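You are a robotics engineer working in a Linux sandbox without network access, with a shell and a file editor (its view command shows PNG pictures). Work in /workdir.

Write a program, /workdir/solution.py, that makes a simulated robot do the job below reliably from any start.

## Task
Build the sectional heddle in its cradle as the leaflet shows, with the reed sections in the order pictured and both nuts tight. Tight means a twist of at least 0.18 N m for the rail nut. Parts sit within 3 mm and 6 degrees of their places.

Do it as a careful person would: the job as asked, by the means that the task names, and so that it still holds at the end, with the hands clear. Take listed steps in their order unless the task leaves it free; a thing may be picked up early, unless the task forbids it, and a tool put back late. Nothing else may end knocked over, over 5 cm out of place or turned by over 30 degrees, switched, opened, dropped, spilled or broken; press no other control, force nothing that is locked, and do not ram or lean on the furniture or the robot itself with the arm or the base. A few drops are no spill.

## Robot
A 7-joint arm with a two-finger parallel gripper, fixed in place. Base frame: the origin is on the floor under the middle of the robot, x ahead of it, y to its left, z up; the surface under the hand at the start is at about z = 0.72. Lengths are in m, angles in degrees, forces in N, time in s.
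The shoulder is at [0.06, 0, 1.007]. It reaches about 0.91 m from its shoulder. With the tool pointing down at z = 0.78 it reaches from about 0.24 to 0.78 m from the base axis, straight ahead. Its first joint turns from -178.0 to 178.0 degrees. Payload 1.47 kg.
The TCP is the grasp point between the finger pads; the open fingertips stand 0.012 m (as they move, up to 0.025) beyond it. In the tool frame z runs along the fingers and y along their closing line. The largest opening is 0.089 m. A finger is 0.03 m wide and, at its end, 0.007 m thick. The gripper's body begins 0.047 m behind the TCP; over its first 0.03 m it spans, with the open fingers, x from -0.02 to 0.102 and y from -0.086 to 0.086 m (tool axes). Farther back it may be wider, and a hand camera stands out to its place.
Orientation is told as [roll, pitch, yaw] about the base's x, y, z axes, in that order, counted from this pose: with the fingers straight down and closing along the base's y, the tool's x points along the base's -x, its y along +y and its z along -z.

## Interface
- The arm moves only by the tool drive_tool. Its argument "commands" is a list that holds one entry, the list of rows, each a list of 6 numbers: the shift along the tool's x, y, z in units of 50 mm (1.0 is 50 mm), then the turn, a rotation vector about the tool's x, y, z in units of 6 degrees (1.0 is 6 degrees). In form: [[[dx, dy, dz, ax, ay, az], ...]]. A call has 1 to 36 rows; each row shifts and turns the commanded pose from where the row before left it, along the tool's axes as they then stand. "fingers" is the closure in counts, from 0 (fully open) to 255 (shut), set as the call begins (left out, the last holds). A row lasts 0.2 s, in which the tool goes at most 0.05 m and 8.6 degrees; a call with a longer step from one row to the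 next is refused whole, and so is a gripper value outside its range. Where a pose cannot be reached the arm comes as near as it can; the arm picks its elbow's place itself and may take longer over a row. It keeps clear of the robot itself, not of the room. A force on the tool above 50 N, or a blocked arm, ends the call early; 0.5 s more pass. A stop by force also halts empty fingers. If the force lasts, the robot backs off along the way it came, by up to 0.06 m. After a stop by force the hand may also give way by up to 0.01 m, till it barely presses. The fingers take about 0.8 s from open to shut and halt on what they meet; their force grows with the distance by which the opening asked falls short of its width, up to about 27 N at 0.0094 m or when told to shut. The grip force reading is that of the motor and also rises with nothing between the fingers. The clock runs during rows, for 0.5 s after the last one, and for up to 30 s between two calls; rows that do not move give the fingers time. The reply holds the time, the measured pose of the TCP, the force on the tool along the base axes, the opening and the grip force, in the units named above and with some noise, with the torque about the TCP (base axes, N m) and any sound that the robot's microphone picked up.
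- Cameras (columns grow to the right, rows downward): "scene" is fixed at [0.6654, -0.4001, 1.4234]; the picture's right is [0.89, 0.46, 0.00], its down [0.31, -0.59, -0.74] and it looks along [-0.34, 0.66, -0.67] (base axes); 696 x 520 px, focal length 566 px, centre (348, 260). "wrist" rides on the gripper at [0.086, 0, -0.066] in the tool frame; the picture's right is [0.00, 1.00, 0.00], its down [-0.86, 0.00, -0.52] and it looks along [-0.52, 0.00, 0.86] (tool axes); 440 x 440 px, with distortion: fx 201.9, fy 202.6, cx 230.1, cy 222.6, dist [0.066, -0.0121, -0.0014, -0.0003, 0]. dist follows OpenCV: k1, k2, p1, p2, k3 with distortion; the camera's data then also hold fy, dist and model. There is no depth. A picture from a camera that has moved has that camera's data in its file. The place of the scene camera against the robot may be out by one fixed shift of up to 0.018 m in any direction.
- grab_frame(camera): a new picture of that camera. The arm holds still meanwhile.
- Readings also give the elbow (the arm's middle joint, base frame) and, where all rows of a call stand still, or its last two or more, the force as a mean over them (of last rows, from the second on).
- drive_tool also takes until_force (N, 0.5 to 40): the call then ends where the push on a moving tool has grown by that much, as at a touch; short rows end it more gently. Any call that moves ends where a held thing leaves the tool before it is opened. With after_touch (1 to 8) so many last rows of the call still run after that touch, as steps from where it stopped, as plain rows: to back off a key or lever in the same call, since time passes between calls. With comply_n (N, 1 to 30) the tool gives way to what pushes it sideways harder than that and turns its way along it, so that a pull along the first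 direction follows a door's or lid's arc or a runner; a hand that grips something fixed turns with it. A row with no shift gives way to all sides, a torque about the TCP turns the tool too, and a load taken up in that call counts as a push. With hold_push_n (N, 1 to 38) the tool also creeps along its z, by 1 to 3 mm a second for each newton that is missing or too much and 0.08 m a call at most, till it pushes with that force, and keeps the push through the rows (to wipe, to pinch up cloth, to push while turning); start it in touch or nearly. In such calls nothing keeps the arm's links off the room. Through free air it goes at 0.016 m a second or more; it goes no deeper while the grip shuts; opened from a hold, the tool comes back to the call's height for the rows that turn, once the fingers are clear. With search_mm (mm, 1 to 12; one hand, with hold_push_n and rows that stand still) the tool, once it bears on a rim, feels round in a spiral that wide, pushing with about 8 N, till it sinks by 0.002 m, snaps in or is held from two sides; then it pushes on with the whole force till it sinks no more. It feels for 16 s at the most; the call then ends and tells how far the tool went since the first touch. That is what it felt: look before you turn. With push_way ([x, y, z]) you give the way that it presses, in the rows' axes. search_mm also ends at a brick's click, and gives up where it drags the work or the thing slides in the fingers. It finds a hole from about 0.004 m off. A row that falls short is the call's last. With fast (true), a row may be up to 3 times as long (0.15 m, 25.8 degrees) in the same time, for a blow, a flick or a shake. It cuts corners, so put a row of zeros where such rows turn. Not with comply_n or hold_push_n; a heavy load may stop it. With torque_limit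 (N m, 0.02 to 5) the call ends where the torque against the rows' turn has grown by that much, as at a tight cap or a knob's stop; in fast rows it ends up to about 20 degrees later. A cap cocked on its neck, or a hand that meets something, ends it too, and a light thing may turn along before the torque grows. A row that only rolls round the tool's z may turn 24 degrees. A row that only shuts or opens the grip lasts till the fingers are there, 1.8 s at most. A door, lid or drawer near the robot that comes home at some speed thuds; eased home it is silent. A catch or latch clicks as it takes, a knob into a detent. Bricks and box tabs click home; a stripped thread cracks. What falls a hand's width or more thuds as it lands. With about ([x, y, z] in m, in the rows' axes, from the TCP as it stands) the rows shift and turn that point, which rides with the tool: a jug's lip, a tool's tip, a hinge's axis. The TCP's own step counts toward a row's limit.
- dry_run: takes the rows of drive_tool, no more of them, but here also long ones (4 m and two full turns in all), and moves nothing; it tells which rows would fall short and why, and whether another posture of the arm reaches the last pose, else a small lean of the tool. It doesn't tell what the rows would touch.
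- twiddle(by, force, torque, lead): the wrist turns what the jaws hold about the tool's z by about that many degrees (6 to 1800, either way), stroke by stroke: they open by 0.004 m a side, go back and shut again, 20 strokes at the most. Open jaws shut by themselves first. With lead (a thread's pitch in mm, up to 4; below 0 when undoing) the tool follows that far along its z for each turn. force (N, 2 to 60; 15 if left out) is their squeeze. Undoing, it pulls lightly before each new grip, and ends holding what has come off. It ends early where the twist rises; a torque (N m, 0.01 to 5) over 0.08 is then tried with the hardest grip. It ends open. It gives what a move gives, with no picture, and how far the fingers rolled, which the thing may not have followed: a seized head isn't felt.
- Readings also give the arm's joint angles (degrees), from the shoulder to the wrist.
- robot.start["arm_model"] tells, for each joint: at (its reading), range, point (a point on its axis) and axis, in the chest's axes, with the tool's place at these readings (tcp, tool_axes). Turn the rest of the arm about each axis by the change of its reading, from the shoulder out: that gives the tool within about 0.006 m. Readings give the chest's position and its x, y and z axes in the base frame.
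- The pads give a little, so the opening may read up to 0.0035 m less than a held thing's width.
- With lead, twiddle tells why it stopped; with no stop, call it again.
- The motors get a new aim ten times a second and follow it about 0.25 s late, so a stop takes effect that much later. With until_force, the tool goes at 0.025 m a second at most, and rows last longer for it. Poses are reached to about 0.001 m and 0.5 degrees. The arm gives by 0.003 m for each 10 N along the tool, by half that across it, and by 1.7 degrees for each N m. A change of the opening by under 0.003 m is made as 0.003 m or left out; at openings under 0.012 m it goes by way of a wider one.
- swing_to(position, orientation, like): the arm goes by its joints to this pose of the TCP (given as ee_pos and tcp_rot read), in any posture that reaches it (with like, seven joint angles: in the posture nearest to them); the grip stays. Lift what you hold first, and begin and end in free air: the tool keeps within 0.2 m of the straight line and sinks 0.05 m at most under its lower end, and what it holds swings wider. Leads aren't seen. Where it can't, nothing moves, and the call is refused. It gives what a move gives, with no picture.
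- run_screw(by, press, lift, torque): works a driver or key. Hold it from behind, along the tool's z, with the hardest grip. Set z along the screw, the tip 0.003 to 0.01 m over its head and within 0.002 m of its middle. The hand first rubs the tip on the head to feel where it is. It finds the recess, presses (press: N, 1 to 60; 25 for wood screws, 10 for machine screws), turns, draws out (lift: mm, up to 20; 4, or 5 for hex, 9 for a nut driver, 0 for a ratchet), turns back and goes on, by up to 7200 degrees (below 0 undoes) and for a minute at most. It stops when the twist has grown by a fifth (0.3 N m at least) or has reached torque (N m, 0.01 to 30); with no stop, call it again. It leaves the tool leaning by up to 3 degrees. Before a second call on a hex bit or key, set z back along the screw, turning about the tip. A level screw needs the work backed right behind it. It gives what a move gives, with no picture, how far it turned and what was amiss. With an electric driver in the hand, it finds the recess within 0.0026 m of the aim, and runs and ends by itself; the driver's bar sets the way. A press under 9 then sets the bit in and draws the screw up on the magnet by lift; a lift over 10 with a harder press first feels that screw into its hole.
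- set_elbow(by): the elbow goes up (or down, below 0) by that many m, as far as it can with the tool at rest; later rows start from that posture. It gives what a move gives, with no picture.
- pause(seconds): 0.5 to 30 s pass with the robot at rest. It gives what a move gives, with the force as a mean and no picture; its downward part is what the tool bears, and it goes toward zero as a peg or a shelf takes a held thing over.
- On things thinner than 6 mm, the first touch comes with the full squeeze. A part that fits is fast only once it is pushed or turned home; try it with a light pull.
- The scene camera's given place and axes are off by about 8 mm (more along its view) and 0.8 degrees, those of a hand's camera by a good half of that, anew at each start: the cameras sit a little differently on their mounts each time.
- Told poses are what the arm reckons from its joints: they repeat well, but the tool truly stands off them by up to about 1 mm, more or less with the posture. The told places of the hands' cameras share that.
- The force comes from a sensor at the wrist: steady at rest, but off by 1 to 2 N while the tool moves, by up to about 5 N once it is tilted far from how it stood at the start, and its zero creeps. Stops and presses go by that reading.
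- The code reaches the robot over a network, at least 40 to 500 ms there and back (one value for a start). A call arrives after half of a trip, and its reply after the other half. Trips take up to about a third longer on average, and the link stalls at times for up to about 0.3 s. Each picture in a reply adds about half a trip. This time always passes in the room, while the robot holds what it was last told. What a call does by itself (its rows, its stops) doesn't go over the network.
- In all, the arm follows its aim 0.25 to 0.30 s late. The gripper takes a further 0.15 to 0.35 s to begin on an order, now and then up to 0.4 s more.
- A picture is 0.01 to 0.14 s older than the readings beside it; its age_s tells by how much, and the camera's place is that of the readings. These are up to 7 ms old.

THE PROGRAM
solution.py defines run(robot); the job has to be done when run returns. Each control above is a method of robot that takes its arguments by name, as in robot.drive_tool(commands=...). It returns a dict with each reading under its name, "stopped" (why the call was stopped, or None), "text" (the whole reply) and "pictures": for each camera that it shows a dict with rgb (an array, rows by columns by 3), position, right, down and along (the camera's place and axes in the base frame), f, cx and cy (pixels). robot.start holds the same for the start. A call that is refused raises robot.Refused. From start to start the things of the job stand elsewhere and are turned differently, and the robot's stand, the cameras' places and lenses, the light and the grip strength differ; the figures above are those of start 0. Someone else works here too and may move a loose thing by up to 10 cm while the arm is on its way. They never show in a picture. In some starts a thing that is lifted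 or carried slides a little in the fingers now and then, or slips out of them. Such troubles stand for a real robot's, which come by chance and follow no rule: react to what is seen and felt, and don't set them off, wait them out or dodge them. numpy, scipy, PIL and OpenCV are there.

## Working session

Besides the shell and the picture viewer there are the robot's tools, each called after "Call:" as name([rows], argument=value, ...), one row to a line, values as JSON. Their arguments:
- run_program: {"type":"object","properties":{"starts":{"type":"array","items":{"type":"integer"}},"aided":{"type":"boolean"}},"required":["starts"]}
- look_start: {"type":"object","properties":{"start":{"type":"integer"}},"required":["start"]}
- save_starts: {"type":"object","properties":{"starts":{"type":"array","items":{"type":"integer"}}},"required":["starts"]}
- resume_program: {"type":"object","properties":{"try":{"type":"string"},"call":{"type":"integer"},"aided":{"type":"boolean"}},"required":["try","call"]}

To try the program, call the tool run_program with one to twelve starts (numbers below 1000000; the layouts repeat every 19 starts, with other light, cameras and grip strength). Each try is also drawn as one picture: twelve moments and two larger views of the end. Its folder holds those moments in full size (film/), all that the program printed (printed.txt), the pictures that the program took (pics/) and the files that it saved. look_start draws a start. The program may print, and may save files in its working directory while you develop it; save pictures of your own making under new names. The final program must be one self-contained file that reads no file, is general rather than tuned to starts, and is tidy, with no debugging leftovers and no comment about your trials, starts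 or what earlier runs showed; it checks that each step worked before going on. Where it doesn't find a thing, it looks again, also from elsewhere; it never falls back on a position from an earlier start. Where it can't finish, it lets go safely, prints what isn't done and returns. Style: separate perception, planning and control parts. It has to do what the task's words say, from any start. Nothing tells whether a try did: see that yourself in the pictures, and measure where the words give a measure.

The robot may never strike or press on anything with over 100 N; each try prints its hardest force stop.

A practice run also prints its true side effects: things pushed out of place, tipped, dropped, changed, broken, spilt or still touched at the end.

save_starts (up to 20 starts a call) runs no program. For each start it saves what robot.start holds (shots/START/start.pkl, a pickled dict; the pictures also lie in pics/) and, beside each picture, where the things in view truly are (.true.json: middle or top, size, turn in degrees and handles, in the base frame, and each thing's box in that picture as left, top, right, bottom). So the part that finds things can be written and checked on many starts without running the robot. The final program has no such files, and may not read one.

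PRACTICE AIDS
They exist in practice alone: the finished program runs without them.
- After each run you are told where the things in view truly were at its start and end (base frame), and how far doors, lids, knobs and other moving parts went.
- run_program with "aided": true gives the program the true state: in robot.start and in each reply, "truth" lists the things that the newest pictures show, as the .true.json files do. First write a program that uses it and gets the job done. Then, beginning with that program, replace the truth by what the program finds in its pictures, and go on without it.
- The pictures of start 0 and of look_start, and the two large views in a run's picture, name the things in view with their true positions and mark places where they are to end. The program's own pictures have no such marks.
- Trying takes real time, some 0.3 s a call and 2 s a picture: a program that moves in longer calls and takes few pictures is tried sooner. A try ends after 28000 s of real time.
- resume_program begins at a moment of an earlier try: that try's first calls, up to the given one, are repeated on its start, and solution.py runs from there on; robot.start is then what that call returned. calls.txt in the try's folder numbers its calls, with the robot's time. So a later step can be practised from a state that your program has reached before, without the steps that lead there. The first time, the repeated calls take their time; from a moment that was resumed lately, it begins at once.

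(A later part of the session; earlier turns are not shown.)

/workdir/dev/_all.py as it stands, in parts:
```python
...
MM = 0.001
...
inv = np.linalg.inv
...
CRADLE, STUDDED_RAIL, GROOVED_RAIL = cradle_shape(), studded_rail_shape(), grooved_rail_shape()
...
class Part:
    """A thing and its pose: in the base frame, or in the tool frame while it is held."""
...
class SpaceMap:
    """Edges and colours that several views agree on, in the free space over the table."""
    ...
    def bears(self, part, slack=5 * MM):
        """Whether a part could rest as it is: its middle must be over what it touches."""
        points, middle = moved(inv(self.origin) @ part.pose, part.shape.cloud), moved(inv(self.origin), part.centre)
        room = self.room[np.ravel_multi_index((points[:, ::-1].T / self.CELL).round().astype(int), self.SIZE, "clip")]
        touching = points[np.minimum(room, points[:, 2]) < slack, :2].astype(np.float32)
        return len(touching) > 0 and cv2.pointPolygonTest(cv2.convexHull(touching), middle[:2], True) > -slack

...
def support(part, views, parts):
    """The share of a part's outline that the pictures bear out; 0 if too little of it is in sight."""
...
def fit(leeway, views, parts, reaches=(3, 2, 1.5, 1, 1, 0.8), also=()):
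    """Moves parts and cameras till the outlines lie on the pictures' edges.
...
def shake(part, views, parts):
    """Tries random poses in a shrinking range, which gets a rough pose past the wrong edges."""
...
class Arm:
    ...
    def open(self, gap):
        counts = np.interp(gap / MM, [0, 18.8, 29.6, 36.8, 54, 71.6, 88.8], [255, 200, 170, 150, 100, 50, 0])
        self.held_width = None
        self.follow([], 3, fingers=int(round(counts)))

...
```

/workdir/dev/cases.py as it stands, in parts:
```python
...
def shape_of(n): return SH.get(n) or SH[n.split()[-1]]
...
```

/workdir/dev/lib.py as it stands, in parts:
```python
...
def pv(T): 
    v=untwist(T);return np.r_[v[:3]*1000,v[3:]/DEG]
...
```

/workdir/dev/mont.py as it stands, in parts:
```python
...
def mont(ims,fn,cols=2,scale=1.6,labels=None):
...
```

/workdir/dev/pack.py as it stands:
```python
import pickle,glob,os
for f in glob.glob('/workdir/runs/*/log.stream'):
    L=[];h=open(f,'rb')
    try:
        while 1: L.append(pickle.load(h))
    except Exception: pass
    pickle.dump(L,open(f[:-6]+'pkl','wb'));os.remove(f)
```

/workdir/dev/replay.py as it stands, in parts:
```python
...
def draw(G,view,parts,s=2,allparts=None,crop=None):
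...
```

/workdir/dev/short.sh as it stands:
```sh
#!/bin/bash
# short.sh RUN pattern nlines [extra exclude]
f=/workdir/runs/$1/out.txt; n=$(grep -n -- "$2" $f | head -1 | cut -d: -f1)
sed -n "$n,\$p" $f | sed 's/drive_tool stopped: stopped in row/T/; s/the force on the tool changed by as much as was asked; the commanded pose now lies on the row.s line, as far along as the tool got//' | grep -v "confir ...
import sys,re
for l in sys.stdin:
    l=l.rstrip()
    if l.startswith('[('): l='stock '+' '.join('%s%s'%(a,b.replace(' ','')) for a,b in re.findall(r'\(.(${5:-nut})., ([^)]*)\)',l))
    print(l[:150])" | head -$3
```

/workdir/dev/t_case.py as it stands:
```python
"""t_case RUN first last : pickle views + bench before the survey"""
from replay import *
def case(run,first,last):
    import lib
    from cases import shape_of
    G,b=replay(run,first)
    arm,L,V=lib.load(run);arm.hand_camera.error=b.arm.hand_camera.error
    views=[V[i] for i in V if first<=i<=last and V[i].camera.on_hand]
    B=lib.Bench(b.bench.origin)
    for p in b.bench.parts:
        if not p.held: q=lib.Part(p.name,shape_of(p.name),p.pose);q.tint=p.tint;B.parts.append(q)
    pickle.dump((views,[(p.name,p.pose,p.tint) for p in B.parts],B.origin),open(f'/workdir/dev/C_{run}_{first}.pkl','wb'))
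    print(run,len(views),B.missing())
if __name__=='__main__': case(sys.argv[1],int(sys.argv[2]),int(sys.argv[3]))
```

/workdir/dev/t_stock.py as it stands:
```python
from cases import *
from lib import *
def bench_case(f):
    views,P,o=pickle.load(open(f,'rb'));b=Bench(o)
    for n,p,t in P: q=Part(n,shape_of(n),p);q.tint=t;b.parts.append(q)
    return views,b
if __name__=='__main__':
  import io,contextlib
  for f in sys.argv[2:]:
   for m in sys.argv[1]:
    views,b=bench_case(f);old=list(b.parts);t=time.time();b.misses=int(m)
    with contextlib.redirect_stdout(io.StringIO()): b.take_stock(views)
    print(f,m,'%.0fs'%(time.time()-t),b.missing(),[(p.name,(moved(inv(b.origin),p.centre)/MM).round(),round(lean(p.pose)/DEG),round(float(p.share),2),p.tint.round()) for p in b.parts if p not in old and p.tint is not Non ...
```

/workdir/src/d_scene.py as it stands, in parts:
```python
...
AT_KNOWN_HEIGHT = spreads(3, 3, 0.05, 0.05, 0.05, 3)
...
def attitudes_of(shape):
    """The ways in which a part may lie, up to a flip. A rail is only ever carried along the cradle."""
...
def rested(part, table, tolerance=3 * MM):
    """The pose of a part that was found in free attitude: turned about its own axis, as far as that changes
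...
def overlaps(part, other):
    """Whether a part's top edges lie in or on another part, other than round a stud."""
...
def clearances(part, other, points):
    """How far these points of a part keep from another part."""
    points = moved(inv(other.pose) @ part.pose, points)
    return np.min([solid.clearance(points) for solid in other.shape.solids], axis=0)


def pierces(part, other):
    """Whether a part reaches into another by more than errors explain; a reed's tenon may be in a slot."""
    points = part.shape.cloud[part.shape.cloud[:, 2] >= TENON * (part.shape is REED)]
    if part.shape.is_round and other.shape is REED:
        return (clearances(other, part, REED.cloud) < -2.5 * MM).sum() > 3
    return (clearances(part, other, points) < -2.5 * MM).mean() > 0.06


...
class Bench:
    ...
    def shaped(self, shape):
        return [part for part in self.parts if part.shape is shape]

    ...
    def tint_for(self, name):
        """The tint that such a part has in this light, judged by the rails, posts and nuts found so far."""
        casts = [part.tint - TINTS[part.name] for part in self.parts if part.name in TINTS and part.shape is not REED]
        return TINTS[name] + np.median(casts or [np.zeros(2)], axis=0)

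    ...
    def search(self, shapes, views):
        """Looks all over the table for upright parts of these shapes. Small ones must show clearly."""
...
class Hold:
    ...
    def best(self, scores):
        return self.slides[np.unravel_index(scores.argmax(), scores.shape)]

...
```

Call:
run_program(starts=[58,67,68,79,80,81])

```text
start 58: the program ran to its end; ended at 1788 s after 563 calls; force stops 0; side effects: none; picture: runs/037_start58/film.png
truly, at the start (base frame, m): studded rail middle [0.429, 0.56, 0.789], turned -39.0 degrees; blue reed section middle [0.205, 0.679, 0.775], turned -45.0 degrees; white reed section middle [0.633, 0.357, 0.775], turned -45.0 degrees; yellow reed section middle [0.099, 0.573, 0.775], turned -45.0 degrees; yellow reed section middle [0.527, 0.251, 0.775], turned -45.0 degrees; white reed section middle [0.258, 0.732, 0.775], turned -45.0 degrees; blue reed section middle [0.474, 0.198, 0.775], turned -45.0 degrees; end post middle [0.141, 0.764, 0.759], turned -45.0 degrees; end post middle [0.665, 0.241, 0.759], turned -45.0 degrees; grooved rail middle [0.324, 0.368, 0.731], turned 118.0 degrees; rail nut middle [0.055, 0.694, 0.726], turned -110.0 degrees; rail nut middle [0.589, 0.099, 0.726], turned -149.0 degrees; red reed section middle [0.152, 0.626, 0.775], turned -45.0 degrees; heddle cradle middle [0.382, 0.481, 0.73], turned -45.0 degrees
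truly, at the end (base frame, m): studded rail middle [0.354, 0.453, 0.786], turned -45.0 degrees; blue reed section middle [0.204, 0.679, 0.775], turned -45.0 degrees; white reed section middle [0.633, 0.357, 0.775], turned -45.0 degrees; yellow reed section middle [0.099, 0.573, 0.775], turned -45.0 degrees; yellow reed section middle [0.53, 0.255, 0.775], turned -45.0 degrees; white reed section middle [0.258, 0.732, 0.775], turned -45.0 degrees; blue reed section middle [0.501, 0.225, 0.768], turned -45.0 degrees; end post middle [0.141, 0.764, 0.759], turned -45.0 degrees; end post middle [0.665, 0.241, 0.759], turned -45.0 degrees; grooved rail middle [0.324, 0.368, 0.731], turned 118.0 degrees; rail nut middle [0.055, 0.694, 0.726], turned -110.0 degrees; rail nut middle [0.591, 0.097, 0.726], turned -149.0 degrees; red reed section middle [0.152, 0.626, 0.775], turned -45.0 degrees; heddle cradle middle [0.382, 0.481, 0.73], turned -45.0 degrees; sectional heddle leaflet middle [0.554, 0.653, 0.853], turned -45.0 degrees
Setback: the part is not in the fingers. | Setback: not found: studded rail. | Setback: not found: studded rail. | Setback: not found: studded rail. | Setback: the part is not in the fingers. | Setback: not found: studded rail. | Setback: not found: studded rail. | Setback: the arm falls short of its aim. | Setback: the part is not in the fingers. | Setback: the arm falls short of its aim. | Setback: not found: blue reed. | Setback: not found: blue reed. | Setback: not found: blue reed. | Setback: the arm falls short of its aim. | Setback: not found: blue reed. | Setback: not found: blue reed. | Not done: blue reed, white reed, yellow reed, yellow reed, white reed,
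cpu 1124 calls 564 peak MB 403

start 67: the program ran to its end; ended at 1704 s after 577 calls; force stops 0; side effects: none; picture: runs/037_start67/film.png
truly, at the start (base frame, m): studded rail middle [0.42, 0.506, 0.789], turned -44.0 degrees; blue reed section middle [0.205, 0.608, 0.775], turned -45.0 degrees; white reed section middle [0.633, 0.287, 0.775], turned -45.0 degrees; yellow reed section middle [0.099, 0.502, 0.775], turned -45.0 degrees; yellow reed section middle [0.527, 0.181, 0.775], turned -45.0 degrees; white reed section middle [0.258, 0.661, 0.775], turned -45.0 degrees; blue reed section middle [0.474, 0.127, 0.775], turned -45.0 degrees; end post middle [0.141, 0.693, 0.759], turned -45.0 degrees; end post middle [0.665, 0.17, 0.759], turned -45.0 degrees; grooved rail middle [0.307, 0.36, 0.731], turned -40.0 degrees; rail nut middle [0.032, 0.586, 0.726], turned -126.0 degrees; rail nut middle [0.701, 0.151, 0.726], turned 42.0 degrees; heddle cradle middle [0.382, 0.41, 0.73], turned -45.0 degrees; red reed section middle [0.58, 0.234, 0.775], turned -45.0 degrees; red reed section middle [0.152, 0.555, 0.775], turned -45.0 degrees; sectional heddle leaflet middle [0.554, 0.583, 0.853], turned -45.0 degrees
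truly, at the end (base frame, m): studded rail middle [0.381, 0.411, 0.797], turned -45.0 degrees; blue reed section middle [0.3, 0.492, 0.791], turned -45.0 degrees; white reed section middle [0.43, 0.361, 0.791], turned -45.0 degrees; yellow reed section middle [0.365, 0.427, 0.791], turned -45.0 degrees; yellow reed section middle [0.398, 0.394, 0.791], turned -45.0 degrees; white reed section middle [0.333, 0.459, 0.791], turned -45.0 degrees; blue reed section middle [0.462, 0.329, 0.791], turned -45.0 degrees; end post middle [0.272, 0.52, 0.793], turned -47.0 degrees; end post middle [0.49, 0.301, 0.793], turned -44.0 degrees; grooved rail middle [0.381, 0.41, 0.843], turned -45.0 degrees; rail nut middle [0.273, 0.52, 0.86], turned -142.0 degrees; rail nut middle [0.49, 0.301, 0.86], turned 40.0 degrees; red reed section middle [0.152, 0.555, 0.775], turned -45.0 degrees; heddle cradle middle [0.382, 0.41, 0.73], turned -45.0 degrees; sectional heddle leaflet middle [0.554, 0.583, 0.853], turned -45.0 degrees; red reed section middle [0.58, 0.234, 0.775], turned -45.0 degrees
Setback: the part is not in the fingers. | Setback: not found: post. | Setback: the arm falls short of its aim. | The heddle is built and tight.
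cpu 125 calls 578 peak MB 374

start 68: the program ran to its end; ended at 1297 s after 503 calls; force stops 0; side effects: none; picture: runs/037_start68/film.png
truly, at the start (base frame, m): studded rail middle [0.321, 0.534, 0.789], turned -43.0 degrees; blue reed section middle [0.099, 0.644, 0.775], turned -45.0 degrees; white reed section middle [0.527, 0.322, 0.775], turned -45.0 degrees; yellow reed section middle [-0.007, 0.537, 0.775], turned -45.0 degrees; yellow reed section middle [0.421, 0.216, 0.775], turned -45.0 degrees; white reed section middle [0.152, 0.697, 0.775], turned -45.0 degrees; blue reed section middle [0.368, 0.163, 0.775], turned -45.0 degrees; end post middle [0.035, 0.728, 0.759], turned -45.0 degrees; end post middle [0.559, 0.205, 0.759], turned -45.0 degrees; grooved rail middle [0.213, 0.328, 0.731], turned -43.0 degrees; rail nut middle [0.026, 0.463, 0.726], turned -138.0 degrees; rail nut middle [0.508, 0.131, 0.726], turned -134.0 degrees; red reed section middle [0.474, 0.269, 0.775], turned -45.0 degrees; heddle cradle middle [0.276, 0.446, 0.73], turned -45.0 degrees; sectional heddle leaflet middle [0.44, 0.622, 0.853], turned -46.0 degrees; red reed section middle [0.046, 0.59, 0.775], turned -45.0 degrees
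truly, at the end (base frame, m): studded rail middle [0.276, 0.445, 0.797], turned -45.0 degrees; blue reed section middle [0.194, 0.527, 0.791], turned -45.0 degrees; white reed section middle [0.324, 0.396, 0.791], turned -45.0 degrees; yellow reed section middle [0.259, 0.462, 0.791], turned -45.0 degrees; yellow reed section middle [0.292, 0.429, 0.791], turned -45.0 degrees; white reed section middle [0.227, 0.494, 0.791], turned -45.0 degrees; blue reed section middle [0.357, 0.364, 0.791], turned 135.0 degrees; end post middle [0.167, 0.554, 0.793], turned -45.0 degrees; end post middle [0.384, 0.336, 0.793], turned -45.0 degrees; grooved rail middle [0.275, 0.445, 0.843], turned -45.0 degrees; rail nut middle [0.167, 0.555, 0.86], turned -155.0 degrees; red reed section middle [0.046, 0.59, 0.775], turned -45.0 degrees; heddle cradle middle [0.276, 0.446, 0.73], turned -45.0 degrees; sectional heddle leaflet middle [0.44, 0.622, 0.853], turned -46.0 degrees; red reed section middle [0.474, 0.269, 0.775], turned -45.0 degrees
Setback: the arm falls short of its aim. | The heddle is built and tight.
cpu 53 calls 504 peak MB 220

start 79: the program ran to its end; ended at 979 s after 411 calls; force stops 0; side effects: none; picture: runs/037_start79/film.png
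truly, at the start (base frame, m): studded rail middle [0.539, 0.079, 0.789], turned -87.0 degrees; blue reed section middle [0.475, 0.385, 0.775], turned -90.0 degrees; white reed section middle [0.55, -0.145, 0.775], turned -90.0 degrees; yellow reed section middle [0.325, 0.385, 0.775], turned -90.0 degrees; yellow reed section middle [0.4, -0.145, 0.775], turned -90.0 degrees; white reed section middle [0.55, 0.385, 0.775], turned -90.0 degrees; blue reed section middle [0.325, -0.145, 0.775], turned -90.0 degrees; end post middle [0.49, 0.49, 0.759], turned -90.0 degrees; end post middle [0.49, -0.25, 0.759], turned -90.0 degrees; grooved rail middle [0.36, 0.074, 0.731], turned -96.0 degrees; rail nut middle [0.579, 0.464, 0.726], turned -127.0 degrees; rail nut middle [0.389, -0.227, 0.726], turned 135.0 degrees; red reed section middle [0.475, -0.145, 0.775], turned -90.0 degrees; heddle cradle middle [0.46, 0.12, 0.73], turned -90.0 degrees
truly, at the end (base frame, m): studded rail middle [0.46, 0.119, 0.797], turned -90.0 degrees; blue reed section middle [0.46, 0.235, 0.791], turned -90.0 degrees; white reed section middle [0.46, 0.051, 0.791], turned -90.0 degrees; yellow reed section middle [0.46, 0.143, 0.791], turned -90.0 degrees; yellow reed section middle [0.46, 0.097, 0.791], turned -90.0 degrees; white reed section middle [0.46, 0.189, 0.791], turned -90.0 degrees; blue reed section middle [0.46, 0.005, 0.791], turned -90.0 degrees; end post middle [0.46, 0.273, 0.793], turned -90.0 degrees; end post middle [0.46, -0.035, 0.793], turned -89.0 degrees; grooved rail middle [0.46, 0.119, 0.843], turned -90.0 degrees; rail nut middle [0.46, 0.273, 0.86], turned -133.0 degrees; rail nut middle [0.46, -0.035, 0.86], turned 127.0 degrees; red reed section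 middle [0.4, 0.385, 0.775], turned -90.0 degrees; heddle cradle middle [0.46, 0.12, 0.73], turned -90.0 degrees; sectional heddle leaflet middle [0.704, 0.12, 0.853], turned -90.0 degrees; red reed section middle [0.475, -0.145, 0.775], turned -90.0 degrees
The heddle is built and tight.
cpu 51 calls 412 peak MB 221

start 80: the program ran to its end; ended at 859 s after 366 calls; force stops 0; side effects: none; picture: runs/037_start80/film.png
truly, at the start (base frame, m): studded rail middle [0.464, 0.371, 0.789], turned -44.0 degrees; blue reed section middle [0.205, 0.537, 0.775], turned -45.0 degrees; white reed section middle [0.633, 0.216, 0.775], turned -45.0 degrees; yellow reed section middle [0.099, 0.431, 0.775], turned -45.0 degrees; yellow reed section middle [0.527, 0.11, 0.775], turned -45.0 degrees; white reed section middle [0.258, 0.591, 0.775], turned -45.0 degrees; blue reed section middle [0.474, 0.057, 0.775], turned -45.0 degrees; end post middle [0.141, 0.622, 0.759], turned -45.0 degrees; end post middle [0.665, 0.099, 0.759], turned -45.0 degrees; grooved rail middle [0.24, 0.271, 0.731], turned 124.0 degrees; rail nut middle [0.271, 0.53, 0.726], turned 144.0 degrees; rail nut middle [0.517, 0.011, 0.726], turned -70.0 degrees; red reed section middle [0.58, 0.163, 0.775], turned -45.0 degrees; heddle cradle middle [0.382, 0.34, 0.73], turned -45.0 degrees; sectional heddle leaflet middle [0.554, 0.512, 0.853], turned -45.0 degrees
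truly, at the end (base frame, m): studded rail middle [0.381, 0.34, 0.797], turned -45.0 degrees; blue reed section middle [0.3, 0.421, 0.791], turned -45.0 degrees; white reed section middle [0.43, 0.291, 0.791], turned -45.0 degrees; yellow reed section middle [0.365, 0.356, 0.791], turned -45.0 degrees; yellow reed section middle [0.397, 0.323, 0.791], turned -45.0 degrees; white reed section middle [0.332, 0.389, 0.791], turned -45.0 degrees; blue reed section middle [0.462, 0.258, 0.791], turned -45.0 degrees; end post middle [0.273, 0.449, 0.793], turned -42.0 degrees; end post middle [0.49, 0.23, 0.793], turned -46.0 degrees; grooved rail middle [0.381, 0.34, 0.843], turned 135.0 degrees; rail nut middle [0.272, 0.449, 0.86], turned 136.0 degrees; rail nut middle [0.49, 0.231, 0.86], turned -77.0 degrees; red reed section middle [0.152, 0.484, 0.775], turned -45.0 degrees; heddle cradle middle [0.382, 0.34, 0.73], turned -45.0 degrees; sectional heddle leaflet middle [0.554, 0.512, 0.853], turned -45.0 degrees; red reed section middle [0.58, 0.163, 0.775], turned -45.0 degrees
The heddle is built and tight.
cpu 46 calls 367 peak MB 220

start 81: the program ran to its end; ended at 1297 s after 494 calls; force stops 0; side effects: none; picture: runs/037_start81/film.png
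truly, at the start (base frame, m): studded rail middle [0.421, 0.52, 0.789], turned -45.0 degrees; blue reed section middle [0.169, 0.644, 0.775], turned -45.0 degrees; white reed section middle [0.597, 0.322, 0.775], turned -45.0 degrees; yellow reed section middle [0.063, 0.537, 0.775], turned -45.0 degrees; yellow reed section middle [0.491, 0.216, 0.775], turned -45.0 degrees; white reed section middle [0.222, 0.697, 0.775], turned -45.0 degrees; blue reed section middle [0.438, 0.163, 0.775], turned -45.0 degrees; end post middle [0.106, 0.728, 0.759], turned -45.0 degrees; end post middle [0.629, 0.205, 0.759], turned -45.0 degrees; grooved rail middle [0.253, 0.385, 0.731], turned 126.0 degrees; rail nut middle [0.319, 0.562, 0.726], turned 128.0 degrees; rail nut middle [0.575, 0.126, 0.726], turned -6.0 degrees; red reed section middle [0.544, 0.269, 0.775], turned -45.0 degrees; heddle cradle middle [0.346, 0.446, 0.73], turned -45.0 degrees; sectional heddle leaflet middle [0.519, 0.618, 0.853], turned -45.0 degrees
truly, at the end (base frame, m): studded rail middle [0.346, 0.446, 0.797], turned -45.0 degrees; blue reed section middle [0.265, 0.527, 0.791], turned -45.0 degrees; white reed section middle [0.395, 0.397, 0.791], turned -45.0 degrees; yellow reed section middle [0.33, 0.462, 0.791], turned -45.0 degrees; yellow reed section middle [0.363, 0.43, 0.791], turned -45.0 degrees; white reed section middle [0.298, 0.495, 0.791], turned -45.0 degrees; blue reed section middle [0.428, 0.364, 0.791], turned -45.0 degrees; end post middle [0.238, 0.555, 0.793], turned -55.0 degrees; end post middle [0.456, 0.337, 0.793], turned -45.0 degrees; grooved rail middle [0.347, 0.446, 0.843], turned 135.0 degrees; rail nut middle [0.238, 0.555, 0.86], turned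 -135.0 degrees; rail nut middle [0.455, 0.337, 0.86], turned -21.0 degrees; red reed section middle [0.116, 0.59, 0.775], turned -45.0 degrees; heddle cradle middle [0.346, 0.446, 0.73], turned -45.0 degrees; sectional heddle leaflet middle [0.519, 0.618, 0.853], turned -45.0 degrees; red reed section middle [0.544, 0.269, 0.775], turned -45.0 degrees
Setback: the part is not in the fingers. | Setback: the nut had to be dragged clear. | Fitted, but not borne out at the end: nut.
cpu 102 calls 495 peak MB 221
```

```bash
cd /workdir && python3 dev/pack.py; for s in 58 67 68; do echo "== $s"; grep -n -B4 -A1 "falls short" runs/037_start$s/out.txt | cut -c1-220; done; echo; dev/short.sh 037_start58 "^studded rail" 60 "" "studded rail"
```

```text
== 58
190-   miss [ 0.35  0.1   0.81  0.26  0.23 -0.17]
191-   hold [-0.75 -0.75  0.  ]  [-0.07  0.6   0.69] [ 0.07 -0.23 -0.   -0.1  -0.01 -0.  ]
192-   confirm studded rail 0.17 [ 0.    0.25  0.01 -0.    0.   -0.02] 
193-   confirm studded rail 0.17 [-0.05  0.39  0.01  0.   -0.02  0.93] wide
194:Setback: the arm falls short of its aim.
195-273
--
261-   miss [ 0.21  0.41  0.26  0.02 -0.04  0.18]
262-   hold [0. 0. 0.]  [-0.08  0.6   0.73] [ 0.08 -0.24 -0.   -0.15  0.04  0.  ]
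263-   confirm studded rail 0.18 [-1.28  0.47  0.02  0.   -0.    0.06] 
264-   confirm studded rail 0.18 [-1.37  0.48  0.01 -0.   -0.    0.08] wide
265:Setback: the arm falls short of its aim.
266-361
--
368-   miss [ 0.34  0.54 -0.73  0.02 -0.03  0.31]
369-   hold [0. 0. 0.]  [-0.07  0.64  0.78] [ 0.16 -0.22 -0.   -0.09  0.05  0.02]
370-   confirm studded rail 0.19 [-0.8   0.37  0.01 -0.    0.   -0.07] 
371-   confirm studded rail 0.17 [ 0.03  0.38  0.01 -0.   -0.01  0.17] wide
372:Setback: the arm falls short of its aim.
373-500
== 67
328-   nut at [-0.1  -0.87 -0.38  0.07  0.03 -0.  ] [ -0.38  -1.87   2.46   0.35   0.66 129.31]
329-   [426] drive_tool stopped: stopped in row 9: the torque grew by the amount asked; the commanded pose is now the measured one F=[-1.6, 0.3, 0.8]
330-nut 1237.0 470
331-   grip nut 15 0 0 [ 0.    0.   27.42] to [154.79   0.72 133.96   0.01   0.03  -0.08]
332:Setback: the arm falls short of its aim.
333-472
== 68
316-   nut at [-0.48  1.32 -0.05 -0.02 -0.08  0.  ] [  0.15   0.74   1.99  -1.11   0.81 149.14]
317-   [348] drive_tool stopped: stopped in row 8: the torque grew by the amount asked; the commanded pose is now the measured one F=[0.5, 0.1, 0.1]
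318-nut 852.8 392
319-   grip nut 60 0 0 [ 0.    0.   27.42] to [153.9   -1.68 134.34   0.03   0.02  -0.08]
320:Setback: the arm falls short of its aim.
321-394

studded rail 65.9 29
   grip studded rail 6 0 0 [ 0.    0.   31.42] to [-0.05  0.05  8.5  -0.25 -0.    0.  ]
   confirm studded rail 0.93 [-0.49  0.29  0.04  0.    0.03  0.07]
   closed 0.026 [ 0.59  0.15  0.12 -0.17  0.16  0.05]
   [38] T 10: the held thing left the tool; the commanded pose is now the measured one F=[0.2, -0.1, 0.3]
Setback: the part is not in the fingers.
39
   confirm white reed 0.75 [-0.15 -0.03  0.01 -0.    0.    0.39]
   confirm yellow reed 0.73 [-0.2  -0.08 -0.   -0.    0.   -0.21]
   confirm blue reed 0.7 [-0.19  0.21 -0.    0.    0.   -0.06]
   confirm post 0.97 [ 0.05  0.08  0.01  0.   -0.01  0.13]
   confirm post 0.96 [-0.1   0.02  0.   -0.    0.   -0.07]
   confirm nut 0.97 [ 0.08 -0.13  0.   -0.   -0.    0.  ]
   confirm nut 0.95 [ 0.01  0.04  0.    0.   -0.    0.  ]
   confirm white reed 0.72 [-0.61 -0.27  0.   -0.    0.   -0.27]
   confirm blue reed 0.75 [-0.3   0.12  0.    0.    0.01  0.  ]
   confirm yellow reed 0.62 [-0.15 -0.26  0.01  0.02  0.01 -0.11]
   confirm yellow reed 0.62 [-0.15 -0.25  0.    0.02  0.01 -0.12] wide
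survey 69 [ 3.18 -0.47 -5.33  0.06  0.18 -0.11]
stock 
Setback: not found: studded rail.
69
   confirm white reed 0.74 [-0.26  0.3   0.01  0.    0.01 -0.07]
   confirm yellow reed 0.72 [ 0.02  0.13  0.01  0.   -0.    0.52]
   confirm blue reed 0.69 [-0.12  0.08  0.01  0.    0.   -0.14]
   confirm post 0.97 [-0.19  0.19  0.   -0.   -0.01  0.1 ]
   confirm post 0.98 [-0.07 -0.19 -0.01  0.01 -0.01  0.06]
   confirm nut 0.95 [-0.09 -0.11 -0.   -0.    0.   -0.  ]
   confirm nut 0.95 [-0.27  0.23  0.    0.   -0.    0.01]
   confirm white reed 0.82 [ 0.16  0.12  0.   -0.02  0.   -0.11]
   confirm blue reed 0.65 [0.18 0.13 0.   0.   0.   0.08]
   confirm yellow reed 0.69 [-0.1   0.02 -0.01 -0.01  0.01  0.18]
survey 99 [ 2.88 -0.86 -4.69  0.05  0.26 -0.09]
stock 
Setback: not found: studded rail.
99
   confirm white reed 0.69 [ 0.3  -0.07  0.    0.01 -0.    0.03]
   confirm yellow reed 0.67 [ 0.09  0.33 -0.01 -0.01  0.   -0.14]
   confirm blue reed 0.62 [ 0.23  0.08 -0.01 -0.01 -0.   -0.3 ]
   confirm blue reed 0.62 [ 0.23  0.08 -0.01 -0.01 -0.   -0.3 ] wide
   confirm post 0.91 [ 0.37  0.15 -0.01  0.    0.   -0.03]
   confirm post 0.92 [-0.03  0.16  0.    0.    0.   -0.06]
   confirm nut 0.93 [ 0.1   0.31  0.    0.   -0.    0.  ]
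   confirm nut 0.93 [ 0.37  0.1  -0.    0.   -0.    0.  ]
   confirm white reed 0.72 [-0.07  0.17  0.02 -0.02  0.    0.44]
   confirm blue reed 0.68 [-0.13 -0.21 -0.    0.02  0.01 -0.17]
   confirm yellow reed 0.65 [ 0.01 -0.15 -0.    0.    0.   -0.35]
   confirm yellow reed 0.65 [-0.01 -0.17 -0.    0.    0.   -0.37] wide
survey 129 [ 3.07 -0.63 -5.14  0.03  0.21 -0.09]
stock 
Setback: not found: studded rail.
129
   confirm white reed 0.69 [ 0.19 -0.12 -0.    0.    0.    0.22]
   confirm yellow reed 0.7 [ 0.05 -0.19 -0.    0.01  0.    0.06]
   confirm blue reed 0.69 [-0.09 -0.08  0.02  0.01 -0.01  0.41]
   confirm post 0.95 [-0.39 -0.25  0.01 -0.   -0.01  0.1 ]
   confirm post 0.95 [ 0.17 -0.18  0.   -0.   -0.    0.01]
   confirm nut 0.95 [ 0.08 -0.16 -0.   -0.   -0.    0.  ]
   confirm nut 0.93 [-0.31 -0.23 -0.   -0.   -0.    0.  ]
   confirm white reed 0.68 [-0.26 -0.22 -0.01  0.01  0.   -0.54]Exception ignored on flushing sys.stdout:
BrokenPipeError: [Errno 32] Broken pipe
```

View /workdir/runs/037_start58/film.png

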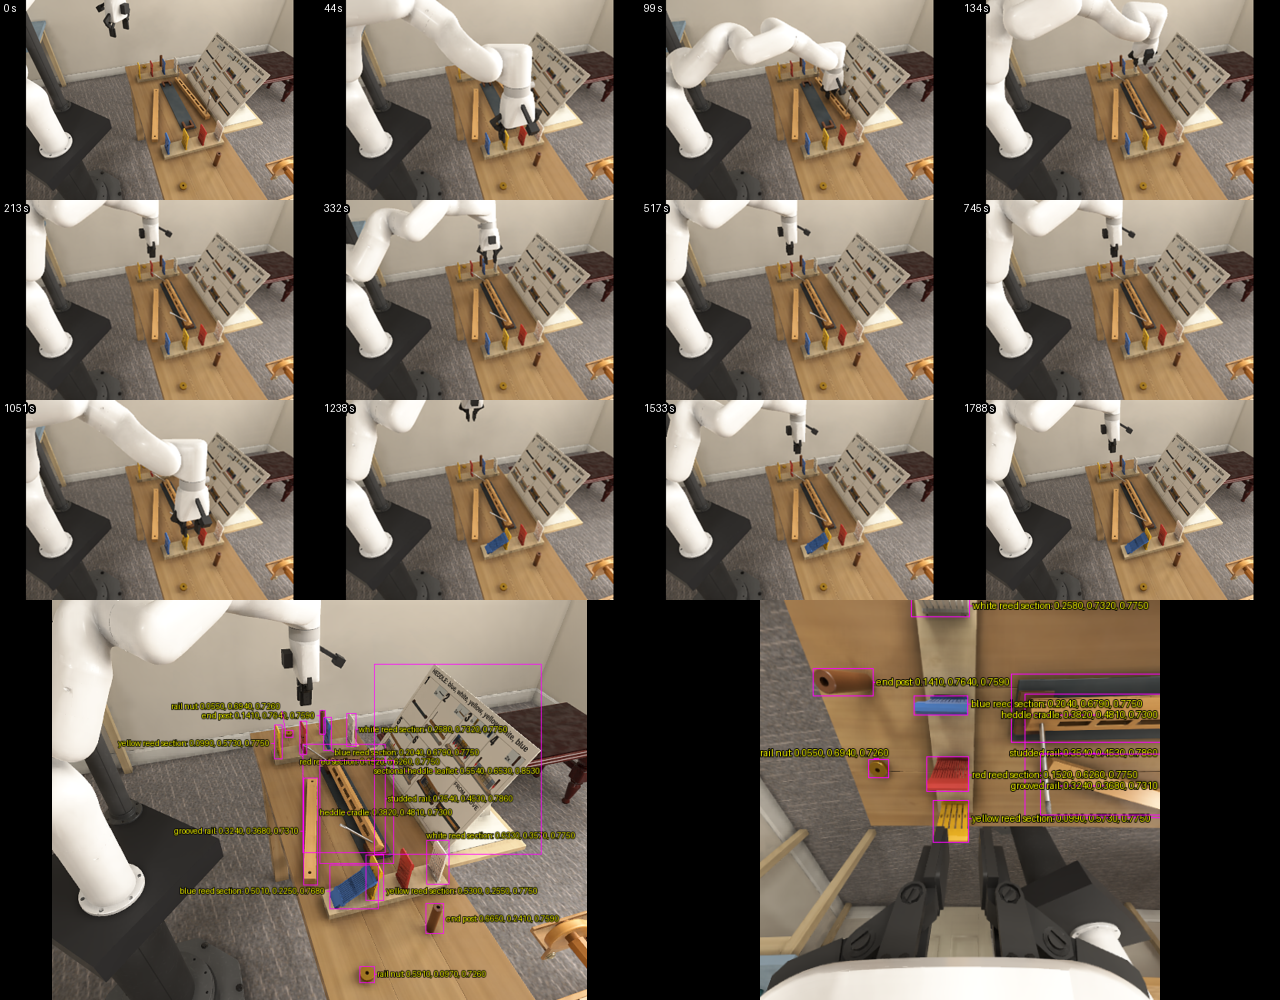

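```bash
cd /workdir/dev && cat t_log.py; python3 t_log.py 037_start67 465 474 | cut -c1-330; python3 t_log.py 037_start68 388 395 | cut -c1-330;  python3 t_log.py 037_start58 266 274 | cut -c1-330; grep -n "^\[(" ../runs/037_start58/out.txt | grep -o "^[0-9]*\|('studded rail[^)]*)" | tr '\n' ' '; sed -n 95,130p ../runs/037_start58/out.txt | grep -v "confirm .* reed\|confirm post\|confirm nut\|^\[(" | cut -c1-200
```

```text
import pickle,sys,numpy as np
L=pickle.load(open(f'/workdir/runs/{sys.argv[1]}/log.pkl','rb'))
for i in range(int(sys.argv[2]),min(len(L),int(sys.argv[3])+1)):
    n,k,r=L[i]
    if n=='grab_frame': continue
    if isinstance(r,str): print(i,n,r,np.round(k.get('commands',[[0]])[0][:2],2).tolist());continue
    print(i,n,len(k['commands'][0]) if 'commands' in k else '',{a:b for a,b in k.items() if a!='commands'},r['ee_pos'],r['tcp_rot'],r['joint angles'],r['finger_gap'],(r['stopped'] or '')[:30], *([r['text'][:int(sys.argv[4])]] if sys.argv[4:] else []))
465 drive_tool 5 {'fingers': 255} [0.274, 0.5214, 0.8829] [0.0, -0.2, -51.3] [36.7, 27.1, 36.2, 100.9, -18.6, 58.2, -48.7] 0.026 
466 drive_tool 36 {'torque_limit': 0.23} [0.2744, 0.5212, 0.8825] [0.0, -0.2, -161.5] [51.6, 23.7, 18.3, 101.3, -8.5, 56.5, 54.7] 0.026 
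467 drive_tool 3 {'fingers': 147} [0.2744, 0.5212, 0.8825] [0.0, -0.2, -161.5] [51.6, 23.7, 18.3, 101.3, -8.5, 56.5, 54.7] 0.038 
468 drive_tool 3 {'fingers': 141} [0.2744, 0.5212, 0.8825] [0.0, -0.2, -161.5] [51.6, 23.7, 18.3, 101.3, -8.5, 56.5, 54.7] 0.0408 
469 drive_tool 10 {} [0.2744, 0.5217, 0.9278] [0.0, -0.2, -161.5] [51.3, 20.9, 18.9, 97.6, -7.3, 62.9, 53.9] 0.0408 
470 drive_tool 3 {'fingers': 141} [0.2744, 0.5216, 0.9277] [0.0, -0.2, -161.5] [51.3, 20.9, 18.9, 97.6, -7.3, 62.9, 53.9] 0.0408 
471 drive_tool 26 {} [0.6936, 0.1413, 0.7926] [0.0, 0.0, 148.8] [14.9, 46.3, -3.2, 78.6, 2.8, 55.1, 42.2] 0.0408 
472 drive_tool 3 {'fingers': 138} [0.6936, 0.1413, 0.7926] [0.0, 0.0, 148.8] [14.9, 46.3, -3.2, 78.6, 2.8, 55.1, 42.2] 0.0408 
473 drive_tool 11 {} [0.6937, 0.1417, 0.9099] [0.0, 0.1, 148.9] [15.0, 39.0, -3.6, 71.2, 2.3, 69.8, 42.5] 0.0408 
474 drive_tool 15 {} [0.6746, 0.1369, 1.0801] [0.0, 0.0, 148.9] [14.1, 39.2, -3.6, 42.5, 2.2, 98.3, 42.8] 0.0408 
388 drive_tool 36 {'torque_limit': 0.23} [0.1661, 0.5533, 0.882] [0.0, 0.2, -148.5] [59.8, 23.9, 22.3, 101.8, -10.9, 56.2, 54.9] 0.0257 
389 drive_tool 3 {'fingers': 147} [0.1671, 0.5525, 0.8821] [0.0, 0.2, -149.0] [59.8, 23.8, 22.2, 101.9, -10.8, 56.2, 55.2] 0.0379 
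390 drive_tool 3 {'fingers': 141} [0.1671, 0.5525, 0.882] [0.0, 0.2, -149.0] [59.8, 23.9, 22.2, 101.9, -10.8, 56.2, 55.2] 0.0379 
391 drive_tool 10 {} [0.1662, 0.5526, 0.927] [0.0, 0.2, -149.0] [59.4, 20.9, 23.0, 98.3, -9.2, 62.5, 54.3] 0.0379 
392 drive_tool 3 {'fingers': 141} [0.1662, 0.5526, 0.927] [0.0, 0.2, -149.0] [59.4, 20.9, 23.0, 98.3, -9.2, 62.5, 54.3] 0.0379 
393 drive_tool 25 {} [0.4979, 0.1232, 0.7942] [0.3, 0.0, -166.3] [19.8, 13.8, -3.9, 131.7, 1.2, 34.5, 1.3] 0.0379 
394 drive_tool 3 {'fingers': 147} [0.4979, 0.1232, 0.7942] [0.3, 0.0, -166.3] [19.8, 13.8, -3.9, 131.7, 1.2, 34.5, 1.3] 0.0379 
395 drive_tool 11 {} [0.4981, 0.1229, 0.9097] [0.3, 0.1, -166.3] [19.6, 1.0, -3.9, 125.7, -0.3, 53.2, 2.3] 0.0379 
267 drive_tool 3 {} [0.4664, 0.4041, 0.9819] [-1.0, 0.2, -45.3] [48.2, 20.6, -4.3, 87.6, 1.8, 72.9, -91.1] 0.0081 
269 drive_tool 24 {'until_force': 5} [0.4645, 0.4023, 0.8715] [-1.3, -0.2, -45.3] [49.5, 25.5, -5.3, 98.9, 2.5, 57.0, -91.4] 0.0081 
271 drive_tool 1 {} [0.465, 0.4026, 0.8702] [-1.7, 0.0, -44.8] [49.2, 26.1, -5.1, 98.1, 2.6, 57.6, -92.1] 0.0081 
272 drive_tool 6 {} [0.4662, 0.4036, 0.8701] [-1.5, 0.1, -44.7] [49.1, 26.3, -5.0, 97.9, 2.7, 57.5, -92.2] 0.0081 
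273 drive_tool 24 {} [0.4711, 0.198, 0.8558] [-0.1, 0.6, -45.2] [34.7, 6.7, -9.3, 128.7, 2.3, 45.0, -111.0] 0.0081 
274 drive_tool 36 {'until_force': 5} [0.4714, 0.1973, 0.8291] [0.5, 0.5, -45.1] [34.1, 9.4, -8.8, 130.6, 3.2, 39.9, -111.8] 0.0081 stopped in row 8: the force on
5 ('studded rail', -23, 90, 1, 0.93) 35 57 81 104 ('studded rail', 92, 9, 18, 0.49) 131 154 176 ('studded rail', 0, 0, 6, 0.33) 217 ('studded rail', 0, 0, 6, 0.33) 247 ('studded rail', 0, 0, 6, 0.33) 287 ('studded rail', 0, 0, 6, 0.33) 310 ('studded rail', 0, 0, 6, 0.33) 331 ('studded rail', 0, 0, 6, 0.33) 354 ('studded rail', 0, 0, 6, 0.33) 396 ('studded rail', 0, 0, 6, 0.33) 419 ('studded rail', 0, 0, 6, 0.33) survey 159 [ 3.1  -0.35 -5.51  0.08  0.21 -0.1 ]
studded rail 484.2 159
fallen [92.25  9.42 17.59 46.7  -0.04  0.08]
   confirm studded rail 0.45 [ 0.1   0.24 -0.24 -0.    0.03  0.02] 
   confirm studded rail 0.45 [ 0.07  0.27 -0.28 -0.    0.03  0.03] wide
Setback: the part is not in the fingers.
166
   elbow [65.8, 21.5, -39.5, 104.6, -1.5, 55.2, 74.6] [0.1498, 0.119, 1.2649] [0.563, 0.2428, 0.9202]
   elbow [52.1, 18.6, -23.7, 104.6, -9.0, 55.6, 79.7] [0.1618, 0.0971, 1.2689] [0.5629, 0.2427, 0.9197] 591.0
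   confirm cradle 0.7 [-0.13  0.06 -0.02 -0.02 -0.01 -0.  ] 
   confirm rack 0.83 [-0.01 -0.25  0.04  0.    0.   -0.01] 
   confirm rack 0.85 [-0.22 -0.04  0.02  0.01 -0.01 -0.06] 
survey 196 [ 2.93 -0.7  -5.01  0.07  0.24 -0.09]
```

```bash
cd /workdir/dev && export OMP_NUM_THREADS=1 && python3 t_case.py 037_start58 40 69 && cat > t_x.py <<'E'
from t_stock import *
import io,contextlib
views,b=bench_case(sys.argv[1]);name=sys.argv[2];shape=shape_of(name)
space=SpaceMap(views,b.origin,b.parts,{name:b.tint_for(name)})
poses=space.search(shape,attitudes_of(shape),14,name);best=None
for k,p in enumerate(poses):
    part=Part(name,shape,p);c0=pv(inv(b.origin)@p)
    shake(part,views,b.parts);s1=support(part,views,b.parts);c1=pv(inv(b.origin)@part.pose)
    propped=any(clearances(part,o,shape.cloud).min()<2.5*MM for o in b.parts)
    part.pose=rested(part,b.origin,3*MM if propped else 6*MM)
    fit({part:AT_KNOWN_HEIGHT},views,b.parts,reaches=(2,1.5,1));s=support(part,views,b.parts)
    print(k,c0.round(),c1.round(),round(s1,2),round(s,2),'bears',space.bears(part),[o.name for o in b.parts if pierces(part,o)],[o.name for o in b.parts if overlaps(part,o)])
    if best is None or s>best[0]: best=s,part
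pickle.dump(best[1].pose,open('P_last.pkl','wb'))
mont([draw(v,[best[1]]+b.shaped(CRADLE),2,b.parts) for v in (views[1],views[5],views[6],views[8])],'/workdir/v/v.png',2,1)
E
python3 t_x.py C_037_start58_40.pkl "studded rail"
```

```text
037_start58 12 ['studded rail']
0 [-1. 10. 19. 45. -1.  1.] [ 0.  9. 17. 45. -0.  0.] 0.82 0.82 bears False [] []
1 [ 2. 10. 24. 52. -1.  1.] [ 0.  9. 17. 45.  0.  0.] 0.82 0.82 bears False [] []
2 [ 2.  7. 24. 45.  1. -1.] [ 0.  9. 17. 45.  0.  0.] 0.82 0.82 bears False [] []
3 [ 5. 10. 17. 45.  0. -0.] [ 0.  9. 17. 45. -0.  0.] 0.83 0.82 bears False [] []
4 [-46.   4.  18.  30.   1.  -0.] [-46.   9.  17.  45.   0.  -0.] 0.53 0.53 bears False [] []
5 [-45.  11.  21.  52.  -1.  -1.] [-46.  10.  17.  47.   0.   0.] 0.55 0.55 bears False [] []
6 [-43.   1.  15.  15.  -3.   3.] [-45.   4.  11.  27.  -1.  -0.] 0.29 0.29 bears False [] []
7 [  2.  -7.  27. -83.   0.   2.] [  0.  -9.  25. -85.  -0.   0.] 0.39 0.39 bears False [] []
8 [-44.  -1.  11.   7.   0.   4.] [-47.  -4.   8.   9.   2.   1.] 0.29 0.29 bears True [] []
9 [47. 10. 19. 52.  2.  1.] [46. 10. 17. 46.  0.  0.] 0.53 0.53 bears False [] []
10 [-64.   5.  39.  90.   0.  -0.] [-61.   2.  51.  96.   0.   0.] 0.32 0.32 bears False [] []
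11 [  4. -10.  33. -97.   3.   4.] [  1.  -9.  25. -86.  -0.   0.] 0.4 0.4 bears False [] []
12 [-17.  -2.  36.  98.   1.   4.] [-14.   6.  32. 100.   0.  -0.] 0.33 0.33 bears True [] []
13 [-63.  23.  41.  90.   2.  -2.] [-56.  20.  28.  93.   0.   0.] 0.31 0.31 bears False [] []
```

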